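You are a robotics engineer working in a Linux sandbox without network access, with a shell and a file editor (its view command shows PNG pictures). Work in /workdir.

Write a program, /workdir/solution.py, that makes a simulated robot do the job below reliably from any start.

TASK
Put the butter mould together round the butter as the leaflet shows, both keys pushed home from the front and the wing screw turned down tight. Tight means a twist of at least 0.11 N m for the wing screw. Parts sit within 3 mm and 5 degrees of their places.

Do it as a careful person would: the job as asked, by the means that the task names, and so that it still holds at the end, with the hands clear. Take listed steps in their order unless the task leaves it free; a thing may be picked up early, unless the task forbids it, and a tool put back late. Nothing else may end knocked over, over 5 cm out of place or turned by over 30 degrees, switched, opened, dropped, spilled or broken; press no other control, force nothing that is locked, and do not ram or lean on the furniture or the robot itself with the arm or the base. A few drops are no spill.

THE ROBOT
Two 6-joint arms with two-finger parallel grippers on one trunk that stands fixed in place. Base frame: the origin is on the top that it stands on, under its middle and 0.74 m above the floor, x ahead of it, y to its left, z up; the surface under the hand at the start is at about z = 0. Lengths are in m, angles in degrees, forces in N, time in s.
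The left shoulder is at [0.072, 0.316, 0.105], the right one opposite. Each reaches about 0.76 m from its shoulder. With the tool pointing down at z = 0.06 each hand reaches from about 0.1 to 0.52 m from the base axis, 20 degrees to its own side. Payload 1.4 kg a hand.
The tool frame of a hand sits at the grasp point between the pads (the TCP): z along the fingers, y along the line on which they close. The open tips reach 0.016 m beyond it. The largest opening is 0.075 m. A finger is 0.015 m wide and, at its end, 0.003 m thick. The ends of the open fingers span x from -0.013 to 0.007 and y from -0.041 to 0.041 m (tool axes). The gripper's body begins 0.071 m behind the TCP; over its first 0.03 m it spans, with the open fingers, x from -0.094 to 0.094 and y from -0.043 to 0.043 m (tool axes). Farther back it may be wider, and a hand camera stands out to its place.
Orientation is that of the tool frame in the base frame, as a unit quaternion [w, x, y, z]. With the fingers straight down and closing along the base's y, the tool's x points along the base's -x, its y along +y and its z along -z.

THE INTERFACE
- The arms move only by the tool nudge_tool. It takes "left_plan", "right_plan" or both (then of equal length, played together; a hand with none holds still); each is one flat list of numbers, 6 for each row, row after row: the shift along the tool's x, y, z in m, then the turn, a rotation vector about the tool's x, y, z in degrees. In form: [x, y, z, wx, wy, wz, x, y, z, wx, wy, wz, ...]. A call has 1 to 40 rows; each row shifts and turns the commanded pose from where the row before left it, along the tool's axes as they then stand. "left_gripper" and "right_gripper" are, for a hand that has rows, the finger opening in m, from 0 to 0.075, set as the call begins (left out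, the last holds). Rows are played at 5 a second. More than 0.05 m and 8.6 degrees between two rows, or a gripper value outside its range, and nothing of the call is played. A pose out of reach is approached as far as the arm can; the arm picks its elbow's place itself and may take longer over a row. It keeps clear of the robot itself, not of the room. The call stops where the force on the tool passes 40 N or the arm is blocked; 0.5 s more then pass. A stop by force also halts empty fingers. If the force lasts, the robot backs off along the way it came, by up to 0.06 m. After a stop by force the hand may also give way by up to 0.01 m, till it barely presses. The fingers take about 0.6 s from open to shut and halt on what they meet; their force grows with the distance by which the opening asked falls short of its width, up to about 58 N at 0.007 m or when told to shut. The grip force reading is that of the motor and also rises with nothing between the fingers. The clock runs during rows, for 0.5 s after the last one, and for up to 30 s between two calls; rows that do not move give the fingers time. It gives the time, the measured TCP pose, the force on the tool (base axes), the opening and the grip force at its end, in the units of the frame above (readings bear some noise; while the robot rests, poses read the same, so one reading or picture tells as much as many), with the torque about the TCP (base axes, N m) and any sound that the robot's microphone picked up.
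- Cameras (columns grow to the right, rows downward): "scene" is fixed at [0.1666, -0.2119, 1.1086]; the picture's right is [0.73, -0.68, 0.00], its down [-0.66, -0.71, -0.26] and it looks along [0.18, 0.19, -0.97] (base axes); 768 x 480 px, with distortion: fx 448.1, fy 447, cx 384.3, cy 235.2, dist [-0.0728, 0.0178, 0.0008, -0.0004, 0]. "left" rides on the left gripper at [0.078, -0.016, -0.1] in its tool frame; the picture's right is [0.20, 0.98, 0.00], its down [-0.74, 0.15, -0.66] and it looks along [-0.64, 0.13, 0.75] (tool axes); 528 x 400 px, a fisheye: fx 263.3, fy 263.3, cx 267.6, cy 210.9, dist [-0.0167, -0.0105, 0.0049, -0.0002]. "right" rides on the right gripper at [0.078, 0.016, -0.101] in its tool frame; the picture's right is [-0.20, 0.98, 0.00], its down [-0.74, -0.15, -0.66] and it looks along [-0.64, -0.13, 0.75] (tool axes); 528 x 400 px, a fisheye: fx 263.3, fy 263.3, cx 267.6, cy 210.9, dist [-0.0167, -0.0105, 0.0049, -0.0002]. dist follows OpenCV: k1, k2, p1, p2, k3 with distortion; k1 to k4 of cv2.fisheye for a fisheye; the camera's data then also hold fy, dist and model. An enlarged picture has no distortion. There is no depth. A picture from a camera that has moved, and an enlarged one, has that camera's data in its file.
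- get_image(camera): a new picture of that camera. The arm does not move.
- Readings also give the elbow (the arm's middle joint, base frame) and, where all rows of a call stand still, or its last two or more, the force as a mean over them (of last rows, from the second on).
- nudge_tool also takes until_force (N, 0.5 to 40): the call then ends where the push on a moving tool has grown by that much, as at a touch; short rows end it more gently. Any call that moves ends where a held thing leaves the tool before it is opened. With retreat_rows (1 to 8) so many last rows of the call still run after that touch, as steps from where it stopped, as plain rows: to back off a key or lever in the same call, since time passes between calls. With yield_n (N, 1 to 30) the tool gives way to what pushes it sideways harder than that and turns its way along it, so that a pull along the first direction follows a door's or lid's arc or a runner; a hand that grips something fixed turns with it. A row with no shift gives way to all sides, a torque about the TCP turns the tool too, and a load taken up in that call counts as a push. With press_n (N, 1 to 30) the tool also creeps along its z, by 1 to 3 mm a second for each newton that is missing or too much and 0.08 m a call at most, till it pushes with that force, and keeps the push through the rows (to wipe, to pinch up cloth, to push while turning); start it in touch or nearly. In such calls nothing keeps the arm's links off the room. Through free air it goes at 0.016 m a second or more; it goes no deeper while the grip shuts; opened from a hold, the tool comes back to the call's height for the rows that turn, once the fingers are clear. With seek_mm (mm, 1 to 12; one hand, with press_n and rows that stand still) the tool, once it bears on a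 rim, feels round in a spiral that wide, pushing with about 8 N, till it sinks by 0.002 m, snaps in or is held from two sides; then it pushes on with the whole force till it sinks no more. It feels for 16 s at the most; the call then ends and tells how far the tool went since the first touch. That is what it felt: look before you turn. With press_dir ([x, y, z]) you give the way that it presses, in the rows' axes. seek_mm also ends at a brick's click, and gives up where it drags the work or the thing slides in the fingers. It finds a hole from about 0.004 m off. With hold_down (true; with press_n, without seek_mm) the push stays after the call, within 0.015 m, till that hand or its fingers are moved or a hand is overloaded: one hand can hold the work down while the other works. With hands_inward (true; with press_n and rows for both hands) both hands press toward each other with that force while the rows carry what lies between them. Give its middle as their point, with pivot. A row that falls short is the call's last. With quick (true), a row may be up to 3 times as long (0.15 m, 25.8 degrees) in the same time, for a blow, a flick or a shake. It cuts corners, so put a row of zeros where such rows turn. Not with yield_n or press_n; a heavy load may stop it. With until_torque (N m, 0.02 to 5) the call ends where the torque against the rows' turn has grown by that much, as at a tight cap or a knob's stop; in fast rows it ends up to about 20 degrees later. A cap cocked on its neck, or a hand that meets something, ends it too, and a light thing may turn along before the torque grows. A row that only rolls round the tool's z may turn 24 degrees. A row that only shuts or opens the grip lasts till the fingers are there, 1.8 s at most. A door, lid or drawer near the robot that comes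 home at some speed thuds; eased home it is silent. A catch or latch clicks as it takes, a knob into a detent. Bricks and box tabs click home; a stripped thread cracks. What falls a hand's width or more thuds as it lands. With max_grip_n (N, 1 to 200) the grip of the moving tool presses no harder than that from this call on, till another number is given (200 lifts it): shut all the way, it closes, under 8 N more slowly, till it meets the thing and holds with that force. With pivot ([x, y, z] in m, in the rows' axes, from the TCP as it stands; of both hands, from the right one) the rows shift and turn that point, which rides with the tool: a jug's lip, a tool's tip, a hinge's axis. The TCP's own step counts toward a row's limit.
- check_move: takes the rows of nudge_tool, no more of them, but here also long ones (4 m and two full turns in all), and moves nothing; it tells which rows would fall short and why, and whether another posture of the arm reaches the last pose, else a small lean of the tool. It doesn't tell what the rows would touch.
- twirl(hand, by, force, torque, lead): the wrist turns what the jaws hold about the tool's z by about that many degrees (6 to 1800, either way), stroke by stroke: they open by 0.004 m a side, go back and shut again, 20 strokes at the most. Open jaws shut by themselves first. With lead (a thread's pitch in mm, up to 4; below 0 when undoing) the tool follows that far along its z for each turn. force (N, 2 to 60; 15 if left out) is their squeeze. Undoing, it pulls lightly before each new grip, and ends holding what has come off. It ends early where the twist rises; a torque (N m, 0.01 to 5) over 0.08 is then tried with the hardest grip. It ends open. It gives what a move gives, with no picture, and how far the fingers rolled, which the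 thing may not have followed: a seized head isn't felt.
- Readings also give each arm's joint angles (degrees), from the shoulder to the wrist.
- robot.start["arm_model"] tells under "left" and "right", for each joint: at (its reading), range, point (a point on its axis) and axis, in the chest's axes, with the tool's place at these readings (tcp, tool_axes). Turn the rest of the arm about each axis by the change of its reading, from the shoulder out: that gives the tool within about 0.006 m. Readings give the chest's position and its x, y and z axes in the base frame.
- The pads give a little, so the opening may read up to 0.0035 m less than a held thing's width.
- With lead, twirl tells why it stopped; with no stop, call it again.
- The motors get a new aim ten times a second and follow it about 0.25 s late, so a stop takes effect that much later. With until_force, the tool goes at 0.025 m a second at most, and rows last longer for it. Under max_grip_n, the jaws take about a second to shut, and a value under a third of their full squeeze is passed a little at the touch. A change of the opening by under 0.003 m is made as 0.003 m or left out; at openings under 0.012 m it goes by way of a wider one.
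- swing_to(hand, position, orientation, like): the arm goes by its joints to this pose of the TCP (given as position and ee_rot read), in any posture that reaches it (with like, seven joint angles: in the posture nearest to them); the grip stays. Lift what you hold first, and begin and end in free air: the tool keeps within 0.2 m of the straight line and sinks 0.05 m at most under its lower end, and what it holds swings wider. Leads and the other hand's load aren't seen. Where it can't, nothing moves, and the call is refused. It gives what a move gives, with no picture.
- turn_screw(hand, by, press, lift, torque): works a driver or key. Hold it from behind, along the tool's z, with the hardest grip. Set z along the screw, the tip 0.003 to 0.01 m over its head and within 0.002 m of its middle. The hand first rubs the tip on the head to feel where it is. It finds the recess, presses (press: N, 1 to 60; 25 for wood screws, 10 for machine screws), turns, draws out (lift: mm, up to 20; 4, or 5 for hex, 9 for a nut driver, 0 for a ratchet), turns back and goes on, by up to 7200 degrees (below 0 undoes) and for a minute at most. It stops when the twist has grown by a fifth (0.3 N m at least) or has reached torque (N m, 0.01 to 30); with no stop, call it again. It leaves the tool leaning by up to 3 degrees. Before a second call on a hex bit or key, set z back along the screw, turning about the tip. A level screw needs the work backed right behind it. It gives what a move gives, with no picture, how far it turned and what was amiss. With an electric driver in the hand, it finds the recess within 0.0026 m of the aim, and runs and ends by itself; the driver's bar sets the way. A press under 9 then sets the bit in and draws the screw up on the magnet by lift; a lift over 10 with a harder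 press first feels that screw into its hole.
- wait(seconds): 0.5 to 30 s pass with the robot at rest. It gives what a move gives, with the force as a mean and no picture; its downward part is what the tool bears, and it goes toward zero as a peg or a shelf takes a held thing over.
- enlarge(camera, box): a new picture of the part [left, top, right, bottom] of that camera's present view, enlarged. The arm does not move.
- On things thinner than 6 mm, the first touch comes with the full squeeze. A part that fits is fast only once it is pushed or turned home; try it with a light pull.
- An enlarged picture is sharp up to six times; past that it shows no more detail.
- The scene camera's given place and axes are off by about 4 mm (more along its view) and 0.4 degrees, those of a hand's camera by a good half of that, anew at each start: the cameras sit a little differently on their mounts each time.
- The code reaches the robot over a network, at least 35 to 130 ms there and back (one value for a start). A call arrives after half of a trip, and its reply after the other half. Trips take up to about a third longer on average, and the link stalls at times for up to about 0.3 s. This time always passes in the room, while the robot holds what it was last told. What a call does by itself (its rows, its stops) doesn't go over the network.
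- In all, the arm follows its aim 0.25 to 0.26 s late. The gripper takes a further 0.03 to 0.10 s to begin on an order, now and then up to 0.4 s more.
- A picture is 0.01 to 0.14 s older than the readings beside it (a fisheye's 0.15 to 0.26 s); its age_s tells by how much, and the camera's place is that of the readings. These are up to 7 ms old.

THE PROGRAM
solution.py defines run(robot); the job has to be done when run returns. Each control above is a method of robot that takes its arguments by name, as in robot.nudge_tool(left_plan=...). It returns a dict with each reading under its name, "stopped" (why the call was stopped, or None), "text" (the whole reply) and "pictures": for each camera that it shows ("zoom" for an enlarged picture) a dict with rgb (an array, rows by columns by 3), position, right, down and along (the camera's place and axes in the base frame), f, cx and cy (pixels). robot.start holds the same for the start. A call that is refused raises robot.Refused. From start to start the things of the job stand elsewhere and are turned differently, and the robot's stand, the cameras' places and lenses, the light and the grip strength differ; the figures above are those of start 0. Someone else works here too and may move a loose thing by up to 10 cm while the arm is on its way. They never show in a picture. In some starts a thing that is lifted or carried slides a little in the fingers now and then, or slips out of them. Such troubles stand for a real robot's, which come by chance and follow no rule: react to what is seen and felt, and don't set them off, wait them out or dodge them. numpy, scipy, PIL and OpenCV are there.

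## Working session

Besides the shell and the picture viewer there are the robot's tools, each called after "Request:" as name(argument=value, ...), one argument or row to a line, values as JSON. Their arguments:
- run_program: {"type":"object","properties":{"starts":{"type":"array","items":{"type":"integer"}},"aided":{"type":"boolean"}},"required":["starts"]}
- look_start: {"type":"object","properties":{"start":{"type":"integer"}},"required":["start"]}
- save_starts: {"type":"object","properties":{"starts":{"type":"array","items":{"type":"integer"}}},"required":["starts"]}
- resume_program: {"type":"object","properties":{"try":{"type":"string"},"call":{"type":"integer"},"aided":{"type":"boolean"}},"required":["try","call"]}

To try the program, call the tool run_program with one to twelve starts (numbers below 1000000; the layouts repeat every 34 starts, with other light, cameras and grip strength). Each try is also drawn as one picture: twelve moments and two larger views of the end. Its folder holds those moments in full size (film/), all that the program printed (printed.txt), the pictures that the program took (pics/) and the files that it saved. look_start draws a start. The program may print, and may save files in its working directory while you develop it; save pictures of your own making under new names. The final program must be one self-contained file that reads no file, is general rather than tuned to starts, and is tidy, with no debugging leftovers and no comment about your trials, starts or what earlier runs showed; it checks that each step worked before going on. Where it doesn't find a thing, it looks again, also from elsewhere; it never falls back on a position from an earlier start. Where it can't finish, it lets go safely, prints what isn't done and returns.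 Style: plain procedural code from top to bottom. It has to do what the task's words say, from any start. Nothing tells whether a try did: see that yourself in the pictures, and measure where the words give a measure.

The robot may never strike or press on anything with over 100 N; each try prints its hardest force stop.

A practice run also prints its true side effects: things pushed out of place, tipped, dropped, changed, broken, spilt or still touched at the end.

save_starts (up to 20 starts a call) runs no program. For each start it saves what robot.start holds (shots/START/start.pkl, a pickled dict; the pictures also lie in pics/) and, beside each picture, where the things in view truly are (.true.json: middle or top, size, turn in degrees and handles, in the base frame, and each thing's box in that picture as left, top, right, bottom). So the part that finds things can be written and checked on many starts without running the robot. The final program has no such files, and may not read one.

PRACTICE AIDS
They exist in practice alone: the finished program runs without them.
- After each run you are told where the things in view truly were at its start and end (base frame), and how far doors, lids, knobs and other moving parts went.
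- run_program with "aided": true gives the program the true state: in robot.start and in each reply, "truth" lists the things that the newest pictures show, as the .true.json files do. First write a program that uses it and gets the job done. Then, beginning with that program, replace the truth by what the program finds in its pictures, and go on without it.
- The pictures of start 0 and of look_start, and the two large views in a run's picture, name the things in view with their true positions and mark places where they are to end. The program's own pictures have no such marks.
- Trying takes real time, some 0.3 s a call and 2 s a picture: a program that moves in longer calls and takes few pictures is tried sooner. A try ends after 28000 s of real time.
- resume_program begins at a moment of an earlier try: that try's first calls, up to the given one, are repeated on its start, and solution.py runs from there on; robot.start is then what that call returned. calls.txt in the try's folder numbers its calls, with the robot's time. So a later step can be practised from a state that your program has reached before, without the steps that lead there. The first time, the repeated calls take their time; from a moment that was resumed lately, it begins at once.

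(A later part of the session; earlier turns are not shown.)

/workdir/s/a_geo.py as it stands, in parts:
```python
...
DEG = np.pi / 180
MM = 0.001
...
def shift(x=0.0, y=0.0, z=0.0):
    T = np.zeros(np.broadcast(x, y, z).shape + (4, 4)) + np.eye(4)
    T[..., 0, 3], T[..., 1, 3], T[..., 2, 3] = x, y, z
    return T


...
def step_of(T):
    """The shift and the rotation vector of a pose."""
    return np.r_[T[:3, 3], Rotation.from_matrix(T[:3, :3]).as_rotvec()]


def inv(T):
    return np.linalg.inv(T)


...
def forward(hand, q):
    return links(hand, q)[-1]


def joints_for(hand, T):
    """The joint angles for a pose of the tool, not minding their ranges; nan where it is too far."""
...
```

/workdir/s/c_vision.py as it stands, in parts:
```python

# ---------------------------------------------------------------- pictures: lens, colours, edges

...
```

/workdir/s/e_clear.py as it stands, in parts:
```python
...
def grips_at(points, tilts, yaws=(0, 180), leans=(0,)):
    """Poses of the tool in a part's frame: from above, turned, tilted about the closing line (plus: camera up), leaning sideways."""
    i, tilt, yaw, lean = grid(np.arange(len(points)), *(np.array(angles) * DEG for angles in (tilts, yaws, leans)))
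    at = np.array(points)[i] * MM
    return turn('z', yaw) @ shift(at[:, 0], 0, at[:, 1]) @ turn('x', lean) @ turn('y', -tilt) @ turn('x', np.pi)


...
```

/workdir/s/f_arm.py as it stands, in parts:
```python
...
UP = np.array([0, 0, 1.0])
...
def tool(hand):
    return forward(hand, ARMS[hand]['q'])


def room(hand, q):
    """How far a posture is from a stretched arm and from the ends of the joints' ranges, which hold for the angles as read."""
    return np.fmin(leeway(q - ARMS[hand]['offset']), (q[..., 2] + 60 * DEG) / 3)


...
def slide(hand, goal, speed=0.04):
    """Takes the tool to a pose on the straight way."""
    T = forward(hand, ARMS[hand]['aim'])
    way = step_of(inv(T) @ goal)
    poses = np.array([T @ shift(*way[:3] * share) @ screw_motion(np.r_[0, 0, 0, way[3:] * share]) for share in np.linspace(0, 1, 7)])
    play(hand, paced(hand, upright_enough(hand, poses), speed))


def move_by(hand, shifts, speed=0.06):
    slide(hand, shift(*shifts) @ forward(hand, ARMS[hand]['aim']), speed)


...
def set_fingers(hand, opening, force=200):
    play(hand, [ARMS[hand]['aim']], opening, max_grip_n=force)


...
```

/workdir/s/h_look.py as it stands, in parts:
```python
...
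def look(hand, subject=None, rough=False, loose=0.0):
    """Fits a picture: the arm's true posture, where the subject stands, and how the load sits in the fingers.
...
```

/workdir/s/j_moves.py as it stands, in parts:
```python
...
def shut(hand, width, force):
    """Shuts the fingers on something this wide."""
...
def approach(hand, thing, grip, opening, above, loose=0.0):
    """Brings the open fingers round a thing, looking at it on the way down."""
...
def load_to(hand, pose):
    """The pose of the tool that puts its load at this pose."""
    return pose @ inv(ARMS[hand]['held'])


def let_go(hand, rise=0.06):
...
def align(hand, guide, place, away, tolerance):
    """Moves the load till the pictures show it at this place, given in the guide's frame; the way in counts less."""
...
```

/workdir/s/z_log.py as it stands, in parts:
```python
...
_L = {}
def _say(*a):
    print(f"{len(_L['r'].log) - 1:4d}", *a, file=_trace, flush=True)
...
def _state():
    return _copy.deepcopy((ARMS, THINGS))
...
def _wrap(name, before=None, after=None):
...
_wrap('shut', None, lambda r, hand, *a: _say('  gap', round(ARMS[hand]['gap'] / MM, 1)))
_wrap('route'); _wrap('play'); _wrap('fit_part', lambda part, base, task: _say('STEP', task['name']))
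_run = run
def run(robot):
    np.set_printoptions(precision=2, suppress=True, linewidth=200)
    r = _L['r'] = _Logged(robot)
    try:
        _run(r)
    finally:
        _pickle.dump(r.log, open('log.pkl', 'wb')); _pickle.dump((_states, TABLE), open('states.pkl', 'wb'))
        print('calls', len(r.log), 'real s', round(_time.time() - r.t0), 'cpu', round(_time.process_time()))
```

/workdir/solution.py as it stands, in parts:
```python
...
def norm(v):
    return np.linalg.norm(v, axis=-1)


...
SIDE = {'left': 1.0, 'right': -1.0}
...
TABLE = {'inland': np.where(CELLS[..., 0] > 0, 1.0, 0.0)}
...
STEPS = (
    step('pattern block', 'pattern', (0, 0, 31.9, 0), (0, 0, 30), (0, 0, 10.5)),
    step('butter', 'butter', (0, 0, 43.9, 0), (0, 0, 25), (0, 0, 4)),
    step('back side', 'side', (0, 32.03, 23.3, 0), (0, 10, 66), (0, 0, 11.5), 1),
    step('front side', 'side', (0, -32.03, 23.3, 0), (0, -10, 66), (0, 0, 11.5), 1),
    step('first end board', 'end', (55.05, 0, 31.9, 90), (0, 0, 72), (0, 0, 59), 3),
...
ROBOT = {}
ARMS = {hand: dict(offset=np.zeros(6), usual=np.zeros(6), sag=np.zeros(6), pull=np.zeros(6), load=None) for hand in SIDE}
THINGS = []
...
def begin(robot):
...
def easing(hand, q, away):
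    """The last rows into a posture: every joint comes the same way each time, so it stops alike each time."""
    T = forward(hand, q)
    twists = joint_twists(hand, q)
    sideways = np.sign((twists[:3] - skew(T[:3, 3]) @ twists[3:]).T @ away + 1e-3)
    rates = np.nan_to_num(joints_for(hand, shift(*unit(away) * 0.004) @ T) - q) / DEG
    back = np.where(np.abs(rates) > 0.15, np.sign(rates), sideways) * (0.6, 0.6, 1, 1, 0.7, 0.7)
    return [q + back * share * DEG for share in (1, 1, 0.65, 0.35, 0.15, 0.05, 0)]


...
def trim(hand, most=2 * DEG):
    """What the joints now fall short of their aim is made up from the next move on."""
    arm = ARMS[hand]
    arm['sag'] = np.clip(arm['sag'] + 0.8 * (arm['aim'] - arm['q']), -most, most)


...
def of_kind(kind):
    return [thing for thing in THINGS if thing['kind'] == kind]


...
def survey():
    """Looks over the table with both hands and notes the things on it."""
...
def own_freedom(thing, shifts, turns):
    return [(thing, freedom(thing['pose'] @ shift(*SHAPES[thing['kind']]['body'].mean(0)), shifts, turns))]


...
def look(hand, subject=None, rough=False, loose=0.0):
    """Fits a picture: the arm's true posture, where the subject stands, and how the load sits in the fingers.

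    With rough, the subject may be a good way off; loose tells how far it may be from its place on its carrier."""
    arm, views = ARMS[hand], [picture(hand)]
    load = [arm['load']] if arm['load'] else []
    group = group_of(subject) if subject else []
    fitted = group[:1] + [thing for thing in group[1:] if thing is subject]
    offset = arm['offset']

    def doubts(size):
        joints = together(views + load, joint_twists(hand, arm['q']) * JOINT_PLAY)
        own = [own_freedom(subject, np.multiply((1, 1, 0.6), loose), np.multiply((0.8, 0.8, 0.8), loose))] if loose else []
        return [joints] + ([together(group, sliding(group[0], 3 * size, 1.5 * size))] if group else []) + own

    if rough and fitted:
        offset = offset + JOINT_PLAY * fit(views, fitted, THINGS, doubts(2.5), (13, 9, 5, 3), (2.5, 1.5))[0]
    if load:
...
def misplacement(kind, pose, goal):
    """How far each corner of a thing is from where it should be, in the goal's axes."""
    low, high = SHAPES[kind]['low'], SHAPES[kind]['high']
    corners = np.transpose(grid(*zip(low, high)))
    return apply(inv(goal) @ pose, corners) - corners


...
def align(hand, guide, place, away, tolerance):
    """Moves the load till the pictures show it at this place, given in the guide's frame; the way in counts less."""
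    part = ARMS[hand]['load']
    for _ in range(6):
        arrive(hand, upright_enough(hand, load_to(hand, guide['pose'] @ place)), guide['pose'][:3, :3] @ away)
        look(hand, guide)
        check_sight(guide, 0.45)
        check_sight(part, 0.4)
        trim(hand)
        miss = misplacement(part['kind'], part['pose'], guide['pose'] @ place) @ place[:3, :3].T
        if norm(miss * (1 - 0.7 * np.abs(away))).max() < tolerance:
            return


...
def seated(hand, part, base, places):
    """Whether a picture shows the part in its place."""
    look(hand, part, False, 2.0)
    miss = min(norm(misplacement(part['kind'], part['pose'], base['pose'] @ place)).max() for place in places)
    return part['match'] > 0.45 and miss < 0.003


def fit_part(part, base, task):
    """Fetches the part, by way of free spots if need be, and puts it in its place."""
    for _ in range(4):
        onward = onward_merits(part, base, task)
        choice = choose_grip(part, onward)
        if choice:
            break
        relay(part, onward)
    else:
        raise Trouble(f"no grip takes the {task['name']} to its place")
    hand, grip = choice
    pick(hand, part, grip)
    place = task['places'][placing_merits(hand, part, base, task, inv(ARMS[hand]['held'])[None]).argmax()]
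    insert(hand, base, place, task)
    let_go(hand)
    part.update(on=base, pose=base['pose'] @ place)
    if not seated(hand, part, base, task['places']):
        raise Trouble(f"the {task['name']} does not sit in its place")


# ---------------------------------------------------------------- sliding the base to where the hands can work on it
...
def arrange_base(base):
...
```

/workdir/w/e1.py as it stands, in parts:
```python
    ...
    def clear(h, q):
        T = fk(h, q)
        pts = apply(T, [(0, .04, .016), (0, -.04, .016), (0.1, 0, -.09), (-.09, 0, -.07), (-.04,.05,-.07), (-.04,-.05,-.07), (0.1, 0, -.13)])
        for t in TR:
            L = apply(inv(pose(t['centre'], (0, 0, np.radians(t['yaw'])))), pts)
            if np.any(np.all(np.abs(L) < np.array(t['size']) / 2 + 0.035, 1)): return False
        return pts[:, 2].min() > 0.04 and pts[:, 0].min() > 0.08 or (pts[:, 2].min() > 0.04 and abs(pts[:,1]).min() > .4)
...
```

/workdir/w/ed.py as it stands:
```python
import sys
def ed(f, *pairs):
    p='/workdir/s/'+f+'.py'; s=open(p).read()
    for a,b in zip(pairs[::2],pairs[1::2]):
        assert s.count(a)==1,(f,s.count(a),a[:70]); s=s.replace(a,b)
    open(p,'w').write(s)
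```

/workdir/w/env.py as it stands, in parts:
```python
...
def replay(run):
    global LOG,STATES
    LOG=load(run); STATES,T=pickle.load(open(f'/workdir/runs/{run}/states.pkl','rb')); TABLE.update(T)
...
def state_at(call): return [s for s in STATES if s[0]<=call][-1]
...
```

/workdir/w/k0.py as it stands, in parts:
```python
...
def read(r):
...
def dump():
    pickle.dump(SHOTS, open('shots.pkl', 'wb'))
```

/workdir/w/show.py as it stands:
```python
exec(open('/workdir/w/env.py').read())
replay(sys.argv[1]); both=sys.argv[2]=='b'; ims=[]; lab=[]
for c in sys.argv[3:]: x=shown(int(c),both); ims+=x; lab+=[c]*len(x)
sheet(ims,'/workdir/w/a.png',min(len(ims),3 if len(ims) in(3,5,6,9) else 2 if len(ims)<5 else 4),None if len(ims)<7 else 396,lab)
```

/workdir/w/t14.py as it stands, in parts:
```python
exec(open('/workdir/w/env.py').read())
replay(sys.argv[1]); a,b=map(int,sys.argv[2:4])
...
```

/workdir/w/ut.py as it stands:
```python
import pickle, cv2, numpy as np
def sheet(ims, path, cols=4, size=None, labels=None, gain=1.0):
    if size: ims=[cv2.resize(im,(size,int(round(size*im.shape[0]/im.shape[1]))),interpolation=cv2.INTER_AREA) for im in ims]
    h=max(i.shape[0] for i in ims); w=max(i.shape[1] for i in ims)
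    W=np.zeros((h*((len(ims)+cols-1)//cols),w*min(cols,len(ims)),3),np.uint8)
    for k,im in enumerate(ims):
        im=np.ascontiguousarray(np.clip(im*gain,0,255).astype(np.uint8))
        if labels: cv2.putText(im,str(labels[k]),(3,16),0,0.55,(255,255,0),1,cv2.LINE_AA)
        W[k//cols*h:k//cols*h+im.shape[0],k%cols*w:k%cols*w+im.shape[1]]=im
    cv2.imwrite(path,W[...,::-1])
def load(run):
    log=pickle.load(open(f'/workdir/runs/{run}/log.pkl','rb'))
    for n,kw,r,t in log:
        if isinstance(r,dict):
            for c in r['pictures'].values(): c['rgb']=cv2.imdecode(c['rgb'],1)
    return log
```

```bash
cd /workdir
cat > w/t.py <<'E'
exec(open('/workdir/w/ed.py').read())
ed('f_arm',"(0.6, 0.6, 1, 1, 0.7, 0.7)","(0.6, 1, 1, 1, 0.7, 0.7)","arm['sag'] + 0.8 * (arm","arm['sag'] + 0.6 * (arm")
ed('h_look',
"own = [own_freedom(subject, np.multiply((1, 1, 0.6), loose), np.multiply((0.8, 0.8, 0.8), loose))] if loose else []",
"own = [own_freedom(subject, loose * np.array((1, 1, 0.6 * lift)), loose * np.array((0.8 * lift, 0.8 * lift, 0.8)))] if loose else []",
"    offset = arm['offset']\n","    offset, lift = arm['offset'], 0.1 if subject and subject['kind'] == 'butter' else 1\n")
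ed('j_moves',"(1 - 0.7 * np.abs(away))","(1 - 0.8 * np.abs(away))",
'''    miss = min(norm(misplacement(part['kind'], part['pose'], base['pose'] @ place)).max() for place in places)
    return part['match'] > 0.45 and miss < 0.003
''','''    miss = min((misplacement(part['kind'], part['pose'], base['pose'] @ place) for place in places), key=lambda miss: norm(miss).max())
    return part['match'] > 0.45 and norm(miss.mean(0)) < 0.0028 and norm(miss).max() < 0.004
''',
"    part.update(on=base, pose=base['pose'] @ place)\n","    part.update(on=base, pose=base['pose'] @ place)\n",
'''does not sit in its place")
''','''does not sit in its place")
    part['task'] = task['name']
''')
E
python3 w/t.py
cat > s/y_run.py <<'E'


def finish():
    base = of_kind('base')[0]
    for task in STEPS[:-1]:
        if not any(thing.get('task') == task['name'] for thing in THINGS):
            part = [thing for thing in of_kind(task['kind']) if 'task' not in thing][0]
            fit_part(part, base, task)
    snapshot('screw')


def run(robot):
    begin(robot)
    survey()
    arrange_base(of_kind('base')[0])
    finish()
E
python3 - <<'E'
p='/workdir/s/z_log.py'; s=open(p).read()
s=s.replace("_wrap('fit_part', lambda part, base, task: _say('STEP', task['name']))","""_wrap('fit_part', lambda part, base, task: (_say('STEP', task['name']), snapshot(task['name'])))
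_marks = {}
def snapshot(name): _marks[name] = (len(_L['r'].log) - 1, _state())
def _resume(robot):
    (A, T), table = _pickle.load(open(_RESUME[0], 'rb'))[0][_RESUME[1]][1], _pickle.load(open(_RESUME[0], 'rb'))[1]
    ROBOT['robot'] = robot; THINGS[:] = T; TABLE.update(table)
    for h in SIDE: ARMS[h].clear(); ARMS[h].update(A[h])
    finish()
_RESUME = None""")
s=s.replace("""        _run(r)
    finally:
""","""        (_resume if _RESUME else _run)(r)
    except Exception as e:
        print('CRASH', repr(e), '|', ' > '.join(f'{f.name}:{f.lineno}' for f in _tb.extract_tb(e.__traceback__) if f.name != 'g'))
    finally:
        snapshot('end'); _pickle.dump((_marks, TABLE), open('marks.pkl', 'wb'))
""")
open(p,'w').write(s)
E
cat > mk <<'E'
#!/bin/sh
cd /workdir; cat s/[a-y]_*.py > solution.py; [ "$1" = final ] || cat s/z_log.py >> solution.py
if [ "$1" = resume ]; then echo "_RESUME = ('/workdir/runs/$2/marks.pkl', '$3')" >> solution.py; [ -n "$4" ] && cat $4 >> solution.py; python3 -c "import pickle; print('call', pickle.load(open('runs/$2/marks.pkl','rb'))[0]['$3'][0])"; fi
python3 -m pyflakes solution.py 2>/dev/null; python3 -m py_compile solution.py
E
cat > tr <<'E'
#!/bin/sh
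# tr RUN N : last N lines of a trace
tail -n ${2:-12} /workdir/runs/$1/trace.txt | cut -c1-170 | sed 's/look //; s/  */ /g; s/\[ /[/g; s/ \]/]/g'
E
chmod +x tr; ./mk
```

```text
(no output)
```

Request:
run_program(
  starts=[3,1,4,6],
)

```text
start 3: the program ran to its end; ended at 590 s after 498 calls; force stops 0; side effects: mould end1 is still touched; picture: runs/016_start3/film.png
truly, at the start (base frame, m): mould base middle [0.427, 0.103, 0.078], turned -163.0 degrees; pattern block middle [0.514, -0.143, 0.006], turned -89.0 degrees; block of butter middle [0.339, -0.143, 0.021], turned 94.0 degrees; pressing block middle [0.441, -0.317, 0.017], turned 161.0 degrees; long side middle [0.452, 0.367, 0.037], turned -84.0 degrees; end board middle [0.372, 0.359, 0.033], turned -84.0 degrees; wooden key middle [0.182, -0.159, 0.009], turned -92.0 degrees; long side middle [0.491, 0.371, 0.037], turned -84.0 degrees; end board middle [0.412, 0.363, 0.033], turned -84.0 degrees; wooden key middle [0.318, -0.362, 0.009], turned 80.0 degrees; bridge bar middle [0.137, 0.028, 0.008], turned -69.0 degrees; wing screw middle [0.533, 0.376, 0.032], turned -84.0 degrees; drying block middle [0.453, 0.367, 0.01], turned -84.0 degrees; butter slab middle [0.348, -0.097, 0.003], turned -88.0 degrees; leaflet middle [0.697, -0.275, 0.133], turned -91.0 degrees
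truly, at the end (base frame, m): mould base middle [0.273, 0.169, 0.078], turned 107.0 degrees; block of butter middle [0.273, 0.168, 0.06], turned -73.0 degrees; pressing block middle [0.441, -0.317, 0.017], turned 161.0 degrees; long side middle [0.243, 0.159, 0.056], turned 108.0 degrees; end board middle [0.257, 0.221, 0.06], turned -163.0 degrees; wooden key middle [0.182, -0.159, 0.009], turned -92.0 degrees; long side middle [0.304, 0.179, 0.056], turned 108.0 degrees; end board middle [0.289, 0.116, 0.117], turned -162.0 degrees; wooden key middle [0.318, -0.362, 0.009], turned 80.0 degrees; bridge bar middle [0.137, 0.028, 0.008], turned -69.0 degrees; wing screw middle [0.533, 0.375, 0.032], turned -84.0 degrees; butter slab middle [0.348, -0.097, 0.003], turned -88.0 degrees; drying block middle [0.453, 0.367, 0.01], turned -84.0 degrees
CRASH Trouble('the second end board does not go in') | run:1649 > run:1563 > finish:1555 > fit_part:1501 > insert:1478
calls 499 real s 872 cpu 41

start 1: the program ran to its end; ended at 247 s after 173 calls; force stops 0; side effects: none; picture: runs/016_start1/film.png
truly, at the start (base frame, m): mould base middle [0.418, 0.166, 0.078], turned -81.0 degrees; pattern block middle [0.217, -0.008, 0.006], turned 123.0 degrees; block of butter middle [0.484, -0.076, 0.021], turned -95.0 degrees; pressing block middle [0.401, -0.253, 0.017], turned 21.0 degrees; long side middle [0.395, 0.463, 0.037], turned -93.0 degrees; end board middle [0.316, 0.467, 0.033], turned -93.0 degrees; wooden key middle [0.275, -0.137, 0.009], turned -126.0 degrees; long side middle [0.435, 0.46, 0.037], turned -93.0 degrees; end board middle [0.355, 0.465, 0.033], turned -93.0 degrees; wooden key middle [0.276, -0.322, 0.009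], turned 69.0 degrees; bridge bar middle [0.578, 0.242, 0.008], turned 77.0 degrees; wing screw middle [0.477, 0.458, 0.032], turned -93.0 degrees; drying block middle [0.397, 0.463, 0.01], turned -93.0 degrees; butter slab middle [0.484, -0.076, 0.003], turned -95.0 degrees; leaflet middle [0.67, -0.143, 0.133], turned -90.0 degrees
truly, at the end (base frame, m): mould base middle [0.338, 0.164, 0.078], turned -69.0 degrees; pattern block middle [0.339, 0.164, 0.038], turned 112.0 degrees; block of butter middle [0.339, 0.164, 0.06], turned -69.0 degrees; pressing block middle [0.401, -0.253, 0.017], turned 21.0 degrees; long side middle [0.394, 0.462, 0.037], turned -93.0 degrees; end board middle [0.316, 0.467, 0.033], turned -93.0 degrees; wooden key middle [0.275, -0.137, 0.009], turned -126.0 degrees; long side middle [0.435, 0.46, 0.037], turned -93.0 degrees; end board middle [0.355, 0.465, 0.033], turned -93.0 degrees; wooden key middle [0.276, -0.322, 0.009], turned 69.0 degrees; bridge bar middle [0.578, 0.242, 0.008], turned 77.0 degrees; wing screw middle [0.477, 0.458, 0.032], turned -93.0 degrees; drying block middle [0.397, 0.463, 0.01], turned -93.0 degrees
CRASH Trouble('the left arm stopped: stopped in row 4 (left hand): the held thing left the tool; the commanded pose is now the measured one') | run:1649 > run:1563 > finish:1555 > fit_part:1499 > pick:1386 > move_by:879 > slide:875 > play:845
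calls 174 real s 341 cpu 35

start 4: the program ran to its end; ended at 401 s after 367 calls; force stops 0; side effects: none; picture: runs/016_start4/film.png
truly, at the start (base frame, m): mould base middle [0.408, 0.111, 0.078], turned -89.0 degrees; pattern block middle [0.409, -0.298, 0.006], turned 123.0 degrees; block of butter middle [0.289, -0.146, 0.021], turned -89.0 degrees; pressing block middle [0.567, 0.2, 0.017], turned -175.0 degrees; long side middle [0.43, 0.405, 0.037], turned -116.0 degrees; end board middle [0.358, 0.44, 0.033], turned -116.0 degrees; wooden key middle [0.264, -0.263, 0.009], turned -66.0 degrees; long side middle [0.465, 0.387, 0.037], turned -116.0 degrees; end board middle [0.394, 0.422, 0.033], turned -116.0 degrees; wooden key middle [0.383, -0.414, 0.009], turned -148.0 degrees; bridge bar middle [0.19, 0.061, 0.008], turned -44.0 degrees; wing screw middle [0.503, 0.368, 0.032], turned -116.0 degrees; drying block middle [0.431, 0.404, 0.01], turned -116.0 degrees; butter slab middle [0.289, -0.146, 0.003], turned -89.0 degrees; leaflet middle [0.644, -0.295, 0.133], turned -79.0 degrees
truly, at the end (base frame, m): mould base middle [0.367, 0.092, 0.078], turned -58.0 degrees; block of butter middle [0.367, 0.092, 0.06], turned 122.0 degrees; pressing block middle [0.567, 0.2, 0.017], turned -175.0 degrees; long side middle [0.394, 0.108, 0.056], turned 122.0 degrees; end board middle [0.396, 0.044, 0.06], turned -148.0 degrees; wooden key middle [0.264, -0.263, 0.009], turned -66.0 degrees; long side middle [0.34, 0.074, 0.056], turned 122.0 degrees; end board middle [0.337, 0.138, 0.06], turned 32.0 degrees; wooden key middle [0.383, -0.414, 0.009], turned -148.0 degrees; bridge bar middle [0.19, 0.061,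 0.008], turned -44.0 degrees; wing screw middle [0.503, 0.368, 0.032], turned -116.0 degrees; butter slab middle [0.289, -0.146, 0.003], turned -89.0 degrees; leaflet middle [0.644, -0.295, 0.133], turned -79.0 degrees; drying block middle [0.431, 0.404, 0.01], turned -116.0 degrees
  r = _umath_linalg.det(a, signature=signature)
CRASH LinAlgError('SVD did not converge') | run:1649 > run:1563 > finish:1555 > fit_part:1499 > pick:1380 > approach:1362 > travel:948 > arrive:895 > play:844 > regain:818 > scipy.spatial.transform._rotation.Rotation.from_matrix:1159 > svd:1862 > _raise_linalgerror_svd_nonconvergence:172
calls 368 real s 594 cpu 32

start 6: the program ran to its end; ended at 538 s after 528 calls; force stops 0; side effects: mould end1 is still touched; picture: runs/016_start6/film.png
truly, at the start (base frame, m): mould base middle [0.423, 0.238, 0.078], turned 91.0 degrees; pattern block middle [0.149, 0.122, 0.006], turned 91.0 degrees; block of butter middle [0.33, 0.02, 0.021], turned -95.0 degrees; pressing block middle [0.429, -0.121, 0.017], turned 167.0 degrees; long side middle [0.388, 0.552, 0.037], turned -69.0 degrees; end board middle [0.313, 0.523, 0.033], turned -69.0 degrees; wooden key middle [0.187, -0.004, 0.009], turned 162.0 degrees; long side middle [0.425, 0.566, 0.037], turned -69.0 degrees; end board middle [0.35, 0.537, 0.033], turned -69.0 degrees; wooden key middle [0.221, -0.161, 0.009], turned -154.0 degrees; bridge bar middle [0.238, 0.247, 0.008], turned -97.0 degrees; wing screw middle [0.464, 0.58, 0.032], turned -69.0 degrees; drying block middle [0.389, 0.552, 0.01], turned -69.0 degrees; leaflet middle [0.631, -0.056, 0.133], turned -92.0 degrees; butter slab middle [0.33, 0.02, 0.003], turned -95.0 degrees
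truly, at the end (base frame, m): mould base middle [0.451, 0.279, 0.078], turned -121.0 degrees; pattern block middle [0.452, 0.279, 0.038], turned -121.0 degrees; block of butter middle [0.456, 0.284, 0.06], turned 58.0 degrees; pressing block middle [0.429, -0.121, 0.017], turned 167.0 degrees; long side middle [0.478, 0.262, 0.056], turned -121.0 degrees; end board middle [0.423, 0.231, 0.06], turned 149.0 degrees; wooden key middle [0.187, -0.004, 0.009], turned 162.0 degrees; long side middle [0.424, 0.294, 0.056], turned -121.0 degrees; end board middle [0.469, 0.309, 0.118], turned -58.0 degrees; wooden key middle [0.221, -0.161, 0.009], turned -154.0 degrees; bridge bar middle [0.238, 0.247, 0.008], turned -97.0 degrees; wing screw middle [0.461, 0.58, 0.032], turned -69.0 degrees; drying block middle [0.386, 0.551, 0.01], turned -69.0 degrees; butter slab middle [0.33, 0.02, 0.003], turned -95.0 degrees; leaflet middle [0.631, -0.056, 0.133], turned -92.0 degrees
CRASH Trouble('the second end board does not go in') | run:1649 > run:1563 > finish:1555 > fit_part:1501 > insert:1478
calls 529 real s 909 cpu 38
```

```bash
cd /workdir; ./tr 016_start3 60 | awk '/STEP second/{f=1} f' | head -24; echo; ./tr 016_start6 150 | grep -n -A4 -E "STEP (butter|back|first)" | cut -c1-100| head -0; ./tr 016_start6 200 | grep -E " at |STEP"; ./tr 016_start6 200 | awk '/STEP second/{f=1} f' | head -16; echo; ./tr 016_start4 4; ./tr 016_start1 5
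```

```text
 328 STEP second end board
 328 pick left end (400.0,366.3,5.0,-84.4) grip [0. 0. 61.] tilt 0 lean 0
 331 l end m0.78/343 shift [-2.3 0.2 0.3]
 334 l end m0.75/381 shift [-0.2 -0.6 -0.3]
 337 l end m0.75/377 shift [0.1 -0.4 0.]
 339 gap 9.0
 343 l | load m0.55/244 slip [-4.8 -3.1 2.1] [-3.4 4. 0.6]
 343 insert second end board
 346 l base m0.71/813 shift [-7.2 2.6 -0.7] | load m0.59/250 off [-4.8 -4.1 65.6] [-1.4 0.1 0.1]
 349 l base m0.73/779 shift [-0.5 -0.1 0.3] | load m0.49/256 off [0.3 -0.3 69.3] [-0.7 0.6 0.1]
 353 l base m0.71/809 shift [-0.6 -0.2 0.6] | load m0.50/255 off [-2. 0.1 59.2] [-0.2 0.8 0.3]
 356 l base m0.70/814 shift [-0.1 -0.5 0.4] | load m0.53/253 off [0.5 -0.2 58.4] [0. -0.3 0.5]
 359 l base m0.72/814 shift [-0.3 -0.2 0.3] | load m0.53/254 off [0.3 -1.8 59.3] [-0.8 -1.3 0.3]
 362 l base m0.74/800 shift [-0.2 -0.2 0.3] | load m0.51/250 off [1.1 0.3 59.2] [0.4 -0.4 -0.5]
 365 l base m0.73/797 shift [-0.1 0. 0.4] | load m0.51/253 off [-1.3 0.9 59.3] [0.2 1.1 -0.3]
 368 l base m0.73/803 shift [-0.2 -0.1 0.4] | load m0.53/253 off [0.6 -0.1 59.8] [0.1 -0.6 0.]
 369 feed False [0.3 -1.3 -5.]
 371 l base m0.74/811 shift [0.4 -0.7 -0.4] | load m0.50/252 off [-0.6 0.1 55.4] [0.5 0.6 -0.4]
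 375 l base m0.71/811 shift [-0. 0.2 0.9] | load m0.51/252 off [-1.6 -0.1 59.6] [0.3 0.5 0.1]
 378 l base m0.72/804 shift [-1.2 -0.6 -0.] | load m0.52/248 off [1.2 0.3 57.3] [-0.3 -0.3 -0.3]
 381 l base m0.73/802 shift [0.6 -0.7 0.1] | load m0.51/253 off [0.9 -0.6 60.3] [-0.2 -0.4 -0.2]
 384 l base m0.71/807 shift [0.2 -0.2 0.6] | load m0.53/251 off [-1.8 -0.2 60.3] [0.5 0.6 0.4]
 387 l base m0.71/818 shift [-0.5 -0.5 0.2] | load m0.53/252 off [1.2 -0.8 59.] [-0.2 -1.1 -0.3]
 390 l base m0.72/798 shift [0. -0.2 0.7] | load m0.52/249 off [1.7 1.3 59.1] [0.7 -0.8 -0.3]

 38 base at (444.3,292.8,0.0,-119.4)
 38 STEP pattern block
 72 l pattern m0.89/317 shift [0.5 0.6 -0.8] at (-0.0,0.3,32.0,0.3)
 72 STEP butter
 117 l butter m0.63/269 shift [1.1 0.8 0.] at (0.5,-0.4,43.9,-0.3)
 117 STEP back side
 169 l side m0.83/435 shift [-0.5 -0. -1.1] at (-0.8,31.6,23.2,-0.0)
 169 STEP front side
 215 l side m0.83/333 shift [-1.2 0.1 0.3] at (0.6,-31.5,23.2,-0.3)
 215 STEP first end board
 354 l end m0.92/274 shift [0.7 -0.6 0.4] at (55.1,0.4,31.8,-90.4)
 354 STEP second end board
 354 STEP second end board
 354 pick left end (334.1,541.5,5.0,-68.2) grip [0. 0. 61.] tilt -16 lean 0
 357 l end m0.75/358 shift [-3.9 2.7 -2.]
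 360 l end m0.74/389 shift [-0.2 0.1 0.1]
 363 l end m0.74/395 shift [1.3 0.2 -0.2]
 366 l end m0.75/385 shift [0.2 0.1 0.2]
 368 gap 9.1
 372 l | load m0.74/291 slip [-0.7 -1.8 4.3] [0.1 -0.2 -0.]
 372 insert second end board
 375 l base m0.76/873 shift [-3.7 6.1 -2.5] | load m0.67/285 off [8.5 -17.8 62.6] [3.8 -9.2 -27.9]
 378 l base m0.77/865 shift [0.9 0.3 0.2] | load m0.65/286 off [5.1 -19.1 65.7] [2.9 -9.7 -27.1]
 381 l base m0.77/867 shift [0.8 0.4 -0.4] | load m0.66/286 off [6. -18. 67.] [2.7 -9.6 -26.9]
 384 l base m0.78/821 shift [1. 0. 0.1] | load m0.67/285 off [3.1 -19.6 69.4] [3.3 -9.5 -27.2]
 387 l base m0.78/874 shift [1. 0.2 -0.2] | load m0.66/289 off [6.3 -18. 68.8] [3. -10. -26.7]
 390 l base m0.78/852 shift [0.9 -0.3 0.1] | load m0.64/286 off [4.9 -18.6 68.5] [2.9 -10. -26.8]
 393 l base m0.78/831 shift [1. -0.5 0.4] | load m0.67/285 off [4.1 -20.2 69.1] [2.9 -9.6 -27.2]

 361 l base m0.74/960 shift [1. -1.2 0.] | load m0.83/194 off [-0.7 -0.2 3.] [-0. 0.3 0.1]
 366 l end m0.86/250 shift [0.4 -1.6 -0.3] at (-54.8,-1.2,31.7,89.9)
 366 STEP pressing block
 366 pick left press (562.6,203.8,0.0,-175.4) grip [0. 0. 32.] tilt 16 lean 0
 166 l side m0.79/432 shift [1.2 0. -4.5]
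 169 l side m0.77/474 shift [-0.4 0.6 -0.4]
 171 gap 9.2
 172 STOPPED stopped in row 4 (left hand): the held thing left the tool; the commanded pose is now the measured one
 173 TROUBLE play the left arm stopped: stopped in row 4 (left hand): the held thing left the tool; the commanded pose is now the measured one
```

```bash
cd /workdir; for r in 012_start0 012_start3 012_start7 012_start17 016_start1 016_start3 016_start4 016_start6; do echo "== $r"; grep -E "pick|slip|STOPPED" runs/$r/trace.txt | awk '/pick/{printf "%s %s ", substr($3,1,1), $4} /slip/{sub(/.*load /,""); print} /STOP/{print "STOP"}' | sed 's/  */ /g; s/\[ /[/g; s/ \]/]/g; s/slip //' | awk '{printf "%s; ", $0} END{print ""}'; done; python3 w/show.py 016_start3 z 337 343 298 368
```

```text
== 012_start0
l pattern m0.78/263 [-2.7 -0.8 -0.2] [-0.2 -2.8 1.]; l butter m0.76/244 [-0.4 0.2 1.] [-0.3 -0.1 -0.3]; m0.79/245 [-0.1 0.3 0.9] [-0.3 -0.4 -0.2]; l butter m0.79/217 [0.1 -0.4 1.7] [-0.2 -0.1 -0.2]; 
== 012_start3
r pattern m0.87/300 [1. 0.3 -2.] [0.1 0.4 0.]; m0.84/300 [1. 0.1 -2.3] [-0.3 0.6 0.]; l pattern m0.87/235 [0.9 0.1 -0.7] [0.1 0.1 -0.4]; r butter m0.78/215 [-1. 0.2 0.] [0. 0.1 0.5]; m0.82/214 [-1. 0.4 -0.2] [0.2 -0.4 0.7]; l butter m0.82/206 [-0.6 -0.1 1.5] [-0.3 0.2 -0.1]; l side m0.70/280 [-0. -0.1 -2.4] [-0.1 -0.3 -0.3]; l side m0.60/279 [0. -1.2 -1.6] [-0.6 -0.6 0.3]; l end m0.66/250 [1.1 0.7 4.5] [-0.6 0.3 -0.2]; l end m0.71/224 [-0.1 0.2 3.3] [-0.2 -0.2 -0.1]; r press m0.76/447 [-0.3 -0.2 0.6] [0.2 0.2 -0.2]; 
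== 012_start7
l pattern m0.87/295 [0.9 4.2 -7.8] [-1.8 -0. -0.4]; m0.85/298 [1. 4.3 -7.5] [-1.2 -0.1 -0.4]; l pattern m0.85/256 [-0.6 2.7 -3.4] [0.7 0.5 -0.1]; r butter m0.72/229 [2.3 -0.6 4.7] [-0.3 -0.5 0.1]; m0.64/229 [1.8 -0.4 4.8] [-0.6 -0.7 0.2]; l butter m0.64/245 [1.9 -3.1 -2.] [-1. -1. -0.1]; l side m0.67/386 [-4.8 2.7 -5.3] [0.2 3.2 -0.1]; l side STOP; 
== 012_start17
l pattern m0.86/304 [-1.1 -1.5 -0.] [0.1 0.6 -1.]; l butter m0.83/219 [0.6 2.2 0.8] [0.1 0.1 0.]; l side m0.72/276 [-1.6 -1.6 -0.3] [0.5 0.5 0.]; l side STOP; 
== 016_start1
l pattern m0.87/303 [1.4 1.5 0.] [0.2 -0.6 0.1]; r butter m0.72/235 [1.1 -1.9 3.6] [0.1 -0.6 0.]; m0.70/236 [1.2 -1.5 2.2] [-0.2 -3.3 0.3]; l butter m0.72/208 [1.8 -0.8 0.8] [0.4 0.5 -0.3]; l side STOP; 
== 016_start3
r pattern m0.86/299 [-1.2 -0.2 -1.9] [-0. -0.1 0.3]; m0.83/297 [-1.2 -0.1 -2.3] [0.4 -0.4 0.2]; l pattern m0.80/254 [0.7 -2.7 -2.7] [-1.2 -1.4 -0.8]; r butter m0.77/212 [0.2 -0.1 1.7] [0.1 -0.1 0.1]; m0.80/213 [0.1 -0.4 1.5] [-0.1 0.4 0.4]; l butter m0.82/211 [-1.4 0.1 3.1] [0.5 0.3 -0.2]; l side m0.72/279 [-0.2 -0.6 -1.7] [-0.4 -0.5 -0.1]; l side m0.63/284 [0.9 0.3 1.1] [0.7 -0.7 0.2]; l end m0.71/233 [2. 0.3 2.5] [-0.2 -0.7 -0.2]; l end m0.55/244 [-4.8 -3.1 2.1] [-3.4 4. 0.6]; 
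== 016_start4
r pattern m0.78/253 [0.5 -0.7 0.2] [0.2 -1. 0.6]; r butter m0.75/226 [1.2 0.1 2.5] [-0.5 0.2 0.6]; m0.73/226 [1.3 -0.2 2.3] [-0.9 0.2 0.3]; l butter m0.78/208 [0.3 0.8 2.6] [-0. 0.7 0.1]; l side m0.76/283 [-0.9 0.2 -0.9] [1. -0.4 0.1]; l side m0.69/283 [-0.2 -0.2 -1.5] [0.4 -0.5 -0.]; l end m0.80/369 [0.1 0.1 0.6] [0.8 0.1 0.1]; l end m0.67/231 [1.5 0.2 1.8] [-0.1 -0.3 -0.2]; l press ; 
== 016_start6
l pattern m0.87/308 [-0.1 -1.4 -1.7] [0.6 -0.4 -0.8]; l butter m0.78/260 [0.8 -2.1 3.1] [-0.2 -0.2 0.1]; l side m0.72/346 [0.8 -1.4 0.1] [0.4 -0.3 -0.2]; l side m0.59/338 [-12.6 -7.3 0.8] [-8. 7.9 0.8]; l end m0.75/261 [-0.2 -1.9 1.9] [-0.1 -0.2 0.1]; l end m0.74/291 [-0.7 -1.8 4.3] [0.1 -0.2 -0.]; 
```

View /workdir/w/a.png

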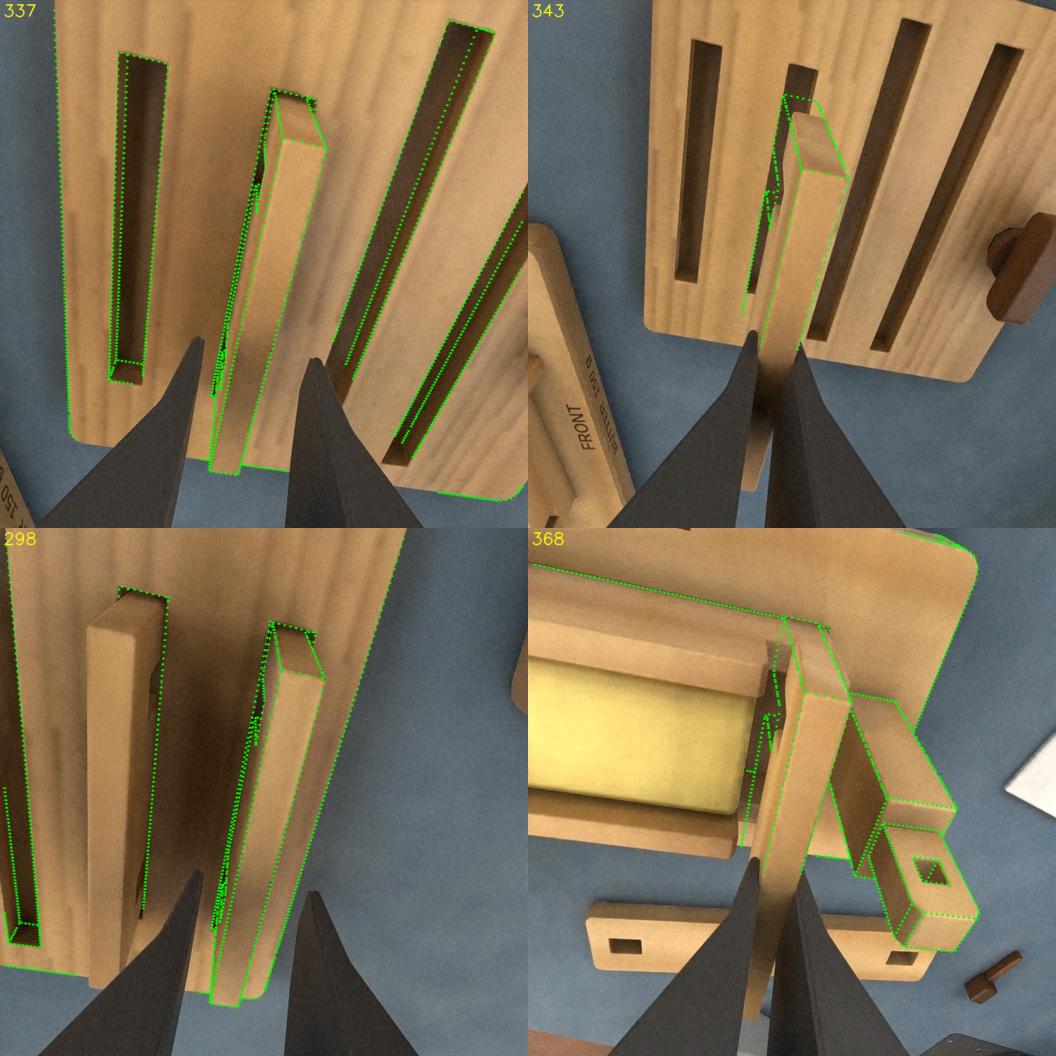

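```bash
cd /workdir; cat > w/exp3.py <<'E'
def finish():
    hand='left'; part=[t for t in of_kind('side') if 'task' not in t][0]; rack=part['on']; rel=inv(rack['pose'])@part['pose']
    for depth in DEPTHS:
        grip=grips_at([(0,depth)],(0,))
        grip=grip[np.argmax([room(hand,joints_for(hand,part['pose']@g)) for g in grip])]
        _L['grip']=grip
        approach(hand,part,grip,0.028,0.064-depth*MM+0.023,1.5); shut(hand,0.01,200)
        ARMS[hand].update(load=part,held=inv(grip)); part['match']=0.7
        T=forward(hand,ARMS[hand]['aim'])
        try:
            for k in range(9):
                move_by(hand,0.011*UP,0.06); look(hand); d=step_of(grip@ARMS[hand]['held']); print(depth,k,round(tool(hand)[2,3]/MM),round(ARMS[hand]['gap']/MM,1),round(part['match'],2),d[:3]/MM,d[3:]/DEG)
            slide(hand,shift(z=0.025)@T); align(hand,rack,shift(z=0.018)@rel,UP,0.8*MM); slide(hand,load_to(hand,rack['pose']@rel),0.02); let_go(hand)
        except Trouble as e:
            print(e); ARMS[hand]['load']=None; set_fingers(hand,0.03)
        part['pose']=rack['pose']@rel
DEPTHS=(58,70)
E
./mk resume 016_start1 'back side' w/exp3.py
```

```text
call 163
```

Request:
resume_program(
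  try="016_start1",
  call=163,
)

```text
start 1: the program ran to its end; ended at 308 s after 104 calls; force stops 0; side effects: none; picture: runs/017_start1/film.png
truly, at the start (base frame, m): mould base middle [0.418, 0.166, 0.078], turned -81.0 degrees; pattern block middle [0.217, -0.008, 0.006], turned 123.0 degrees; block of butter middle [0.484, -0.076, 0.021], turned -95.0 degrees; pressing block middle [0.401, -0.253, 0.017], turned 21.0 degrees; long side middle [0.395, 0.463, 0.037], turned -93.0 degrees; end board middle [0.316, 0.467, 0.033], turned -93.0 degrees; wooden key middle [0.275, -0.137, 0.009], turned -126.0 degrees; long side middle [0.435, 0.46, 0.037], turned -93.0 degrees; end board middle [0.355, 0.465, 0.033], turned -93.0 degrees; wooden key middle [0.276, -0.322, 0.009], turned 69.0 degrees; bridge bar middle [0.578, 0.242, 0.008], turned 77.0 degrees; wing screw middle [0.477, 0.458, 0.032], turned -93.0 degrees; drying block middle [0.397, 0.463, 0.01], turned -93.0 degrees; butter slab middle [0.484, -0.076, 0.003], turned -95.0 degrees; leaflet middle [0.67, -0.143, 0.133], turned -90.0 degrees
truly, at the end (base frame, m): mould base middle [0.338, 0.164, 0.078], turned -69.0 degrees; block of butter middle [0.339, 0.164, 0.06], turned -69.0 degrees; pressing block middle [0.401, -0.253, 0.017], turned 21.0 degrees; long side middle [0.396, 0.462, 0.037], turned -94.0 degrees; end board middle [0.315, 0.467, 0.033], turned -93.0 degrees; wooden key middle [0.275, -0.137, 0.009], turned -126.0 degrees; long side middle [0.435, 0.46, 0.037], turned -93.0 degrees; end board middle [0.355, 0.465, 0.033], turned -93.0 degrees; wooden key middle [0.276, -0.322, 0.009], turned 69.0 degrees; bridge bar middle [0.578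, 0.242, 0.008], turned 77.0 degrees; wing screw middle [0.477, 0.458, 0.032], turned -93.0 degrees; drying block middle [0.397, 0.463, 0.01], turned -93.0 degrees
58 0 72 9.2 0.81 [-0.31 -0.71  0.46] [ 0.66 -1.09  0.03]
58 1 83 9.2 0.68 [ -0.17  -0.5  -11.08] [-0.43  0.52  0.17]
58 2 93 8.8 0.73 [ -0.19  -0.26 -13.22] [-0.07  0.2  -0.02]
58 3 105 8.8 0.68 [  0.04  -0.71 -14.22] [-0.24 -0.14  0.19]
58 4 117 8.8 0.7 [ -1.17  -0.71 -15.07] [-0.08  0.67  0.09]
58 5 129 8.8 0.72 [ -2.18  -0.63 -15.59] [ 0.05  1.43 -0.07]
58 6 137 8.8 0.67 [ -2.25  -0.84 -16.22] [-0.04  1.35  0.01]
58 7 150 8.8 0.67 [ -2.41  -0.84 -16.78] [0.01 1.5  0.02]
58 8 159 8.8 0.66 [ -2.37  -0.87 -17.22] [0.05 1.34 0.02]
70 0 83 9.2 0.8 [ 1.2  -0.44 -0.27] [ 0.76 -0.96  0.08]
70 1 94 9.2 0.74 [ 1.34 -0.64 -0.99] [ 0.68 -1.14  0.1 ]
70 2 105 9.2 0.71 [ 1.08 -0.89 -1.26] [ 0.57 -0.97  0.19]
70 3 119 9.2 0.77 [ 0.29 -0.78 -1.39] [ 0.69 -0.32  0.06]
70 4 127 9.2 0.78 [ 0.31 -0.89 -1.71] [ 0.62 -0.38  0.06]
70 5 140 9.2 0.74 [ 0.37 -0.92 -1.98] [ 0.61 -0.46  0.09]
70 6 152 9.2 0.72 [ 0.38 -0.92 -2.41] [ 0.56 -0.51  0.04]
70 7 162 9.2 0.72 [ 0.35 -0.97 -2.45] [ 0.57 -0.5   0.09]
70 8 175 9.2 0.71 [ 0.39 -1.07 -2.72] [ 0.55 -0.58  0.15]
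calls 105 real s 129 cpu 4
```

```bash
cd /workdir
cat > w/t.py <<'E'
exec(open('/workdir/w/env.py').read())
replay('016_start3'); ims=[]
for c in (337,):
    n,before,k,hand,a,kw,after=state_at(c); z=LOG[n+1][2]['pictures']['zoom']['rgb']
    ims.append(cv2.resize(z[310:528,60:420],None,fx=2.8,fy=2.8,interpolation=cv2.INTER_CUBIC))
sheet(ims,'w/a.png',1,gain=2.2)
E
python3 w/t.py
```

```text
(no output)
```

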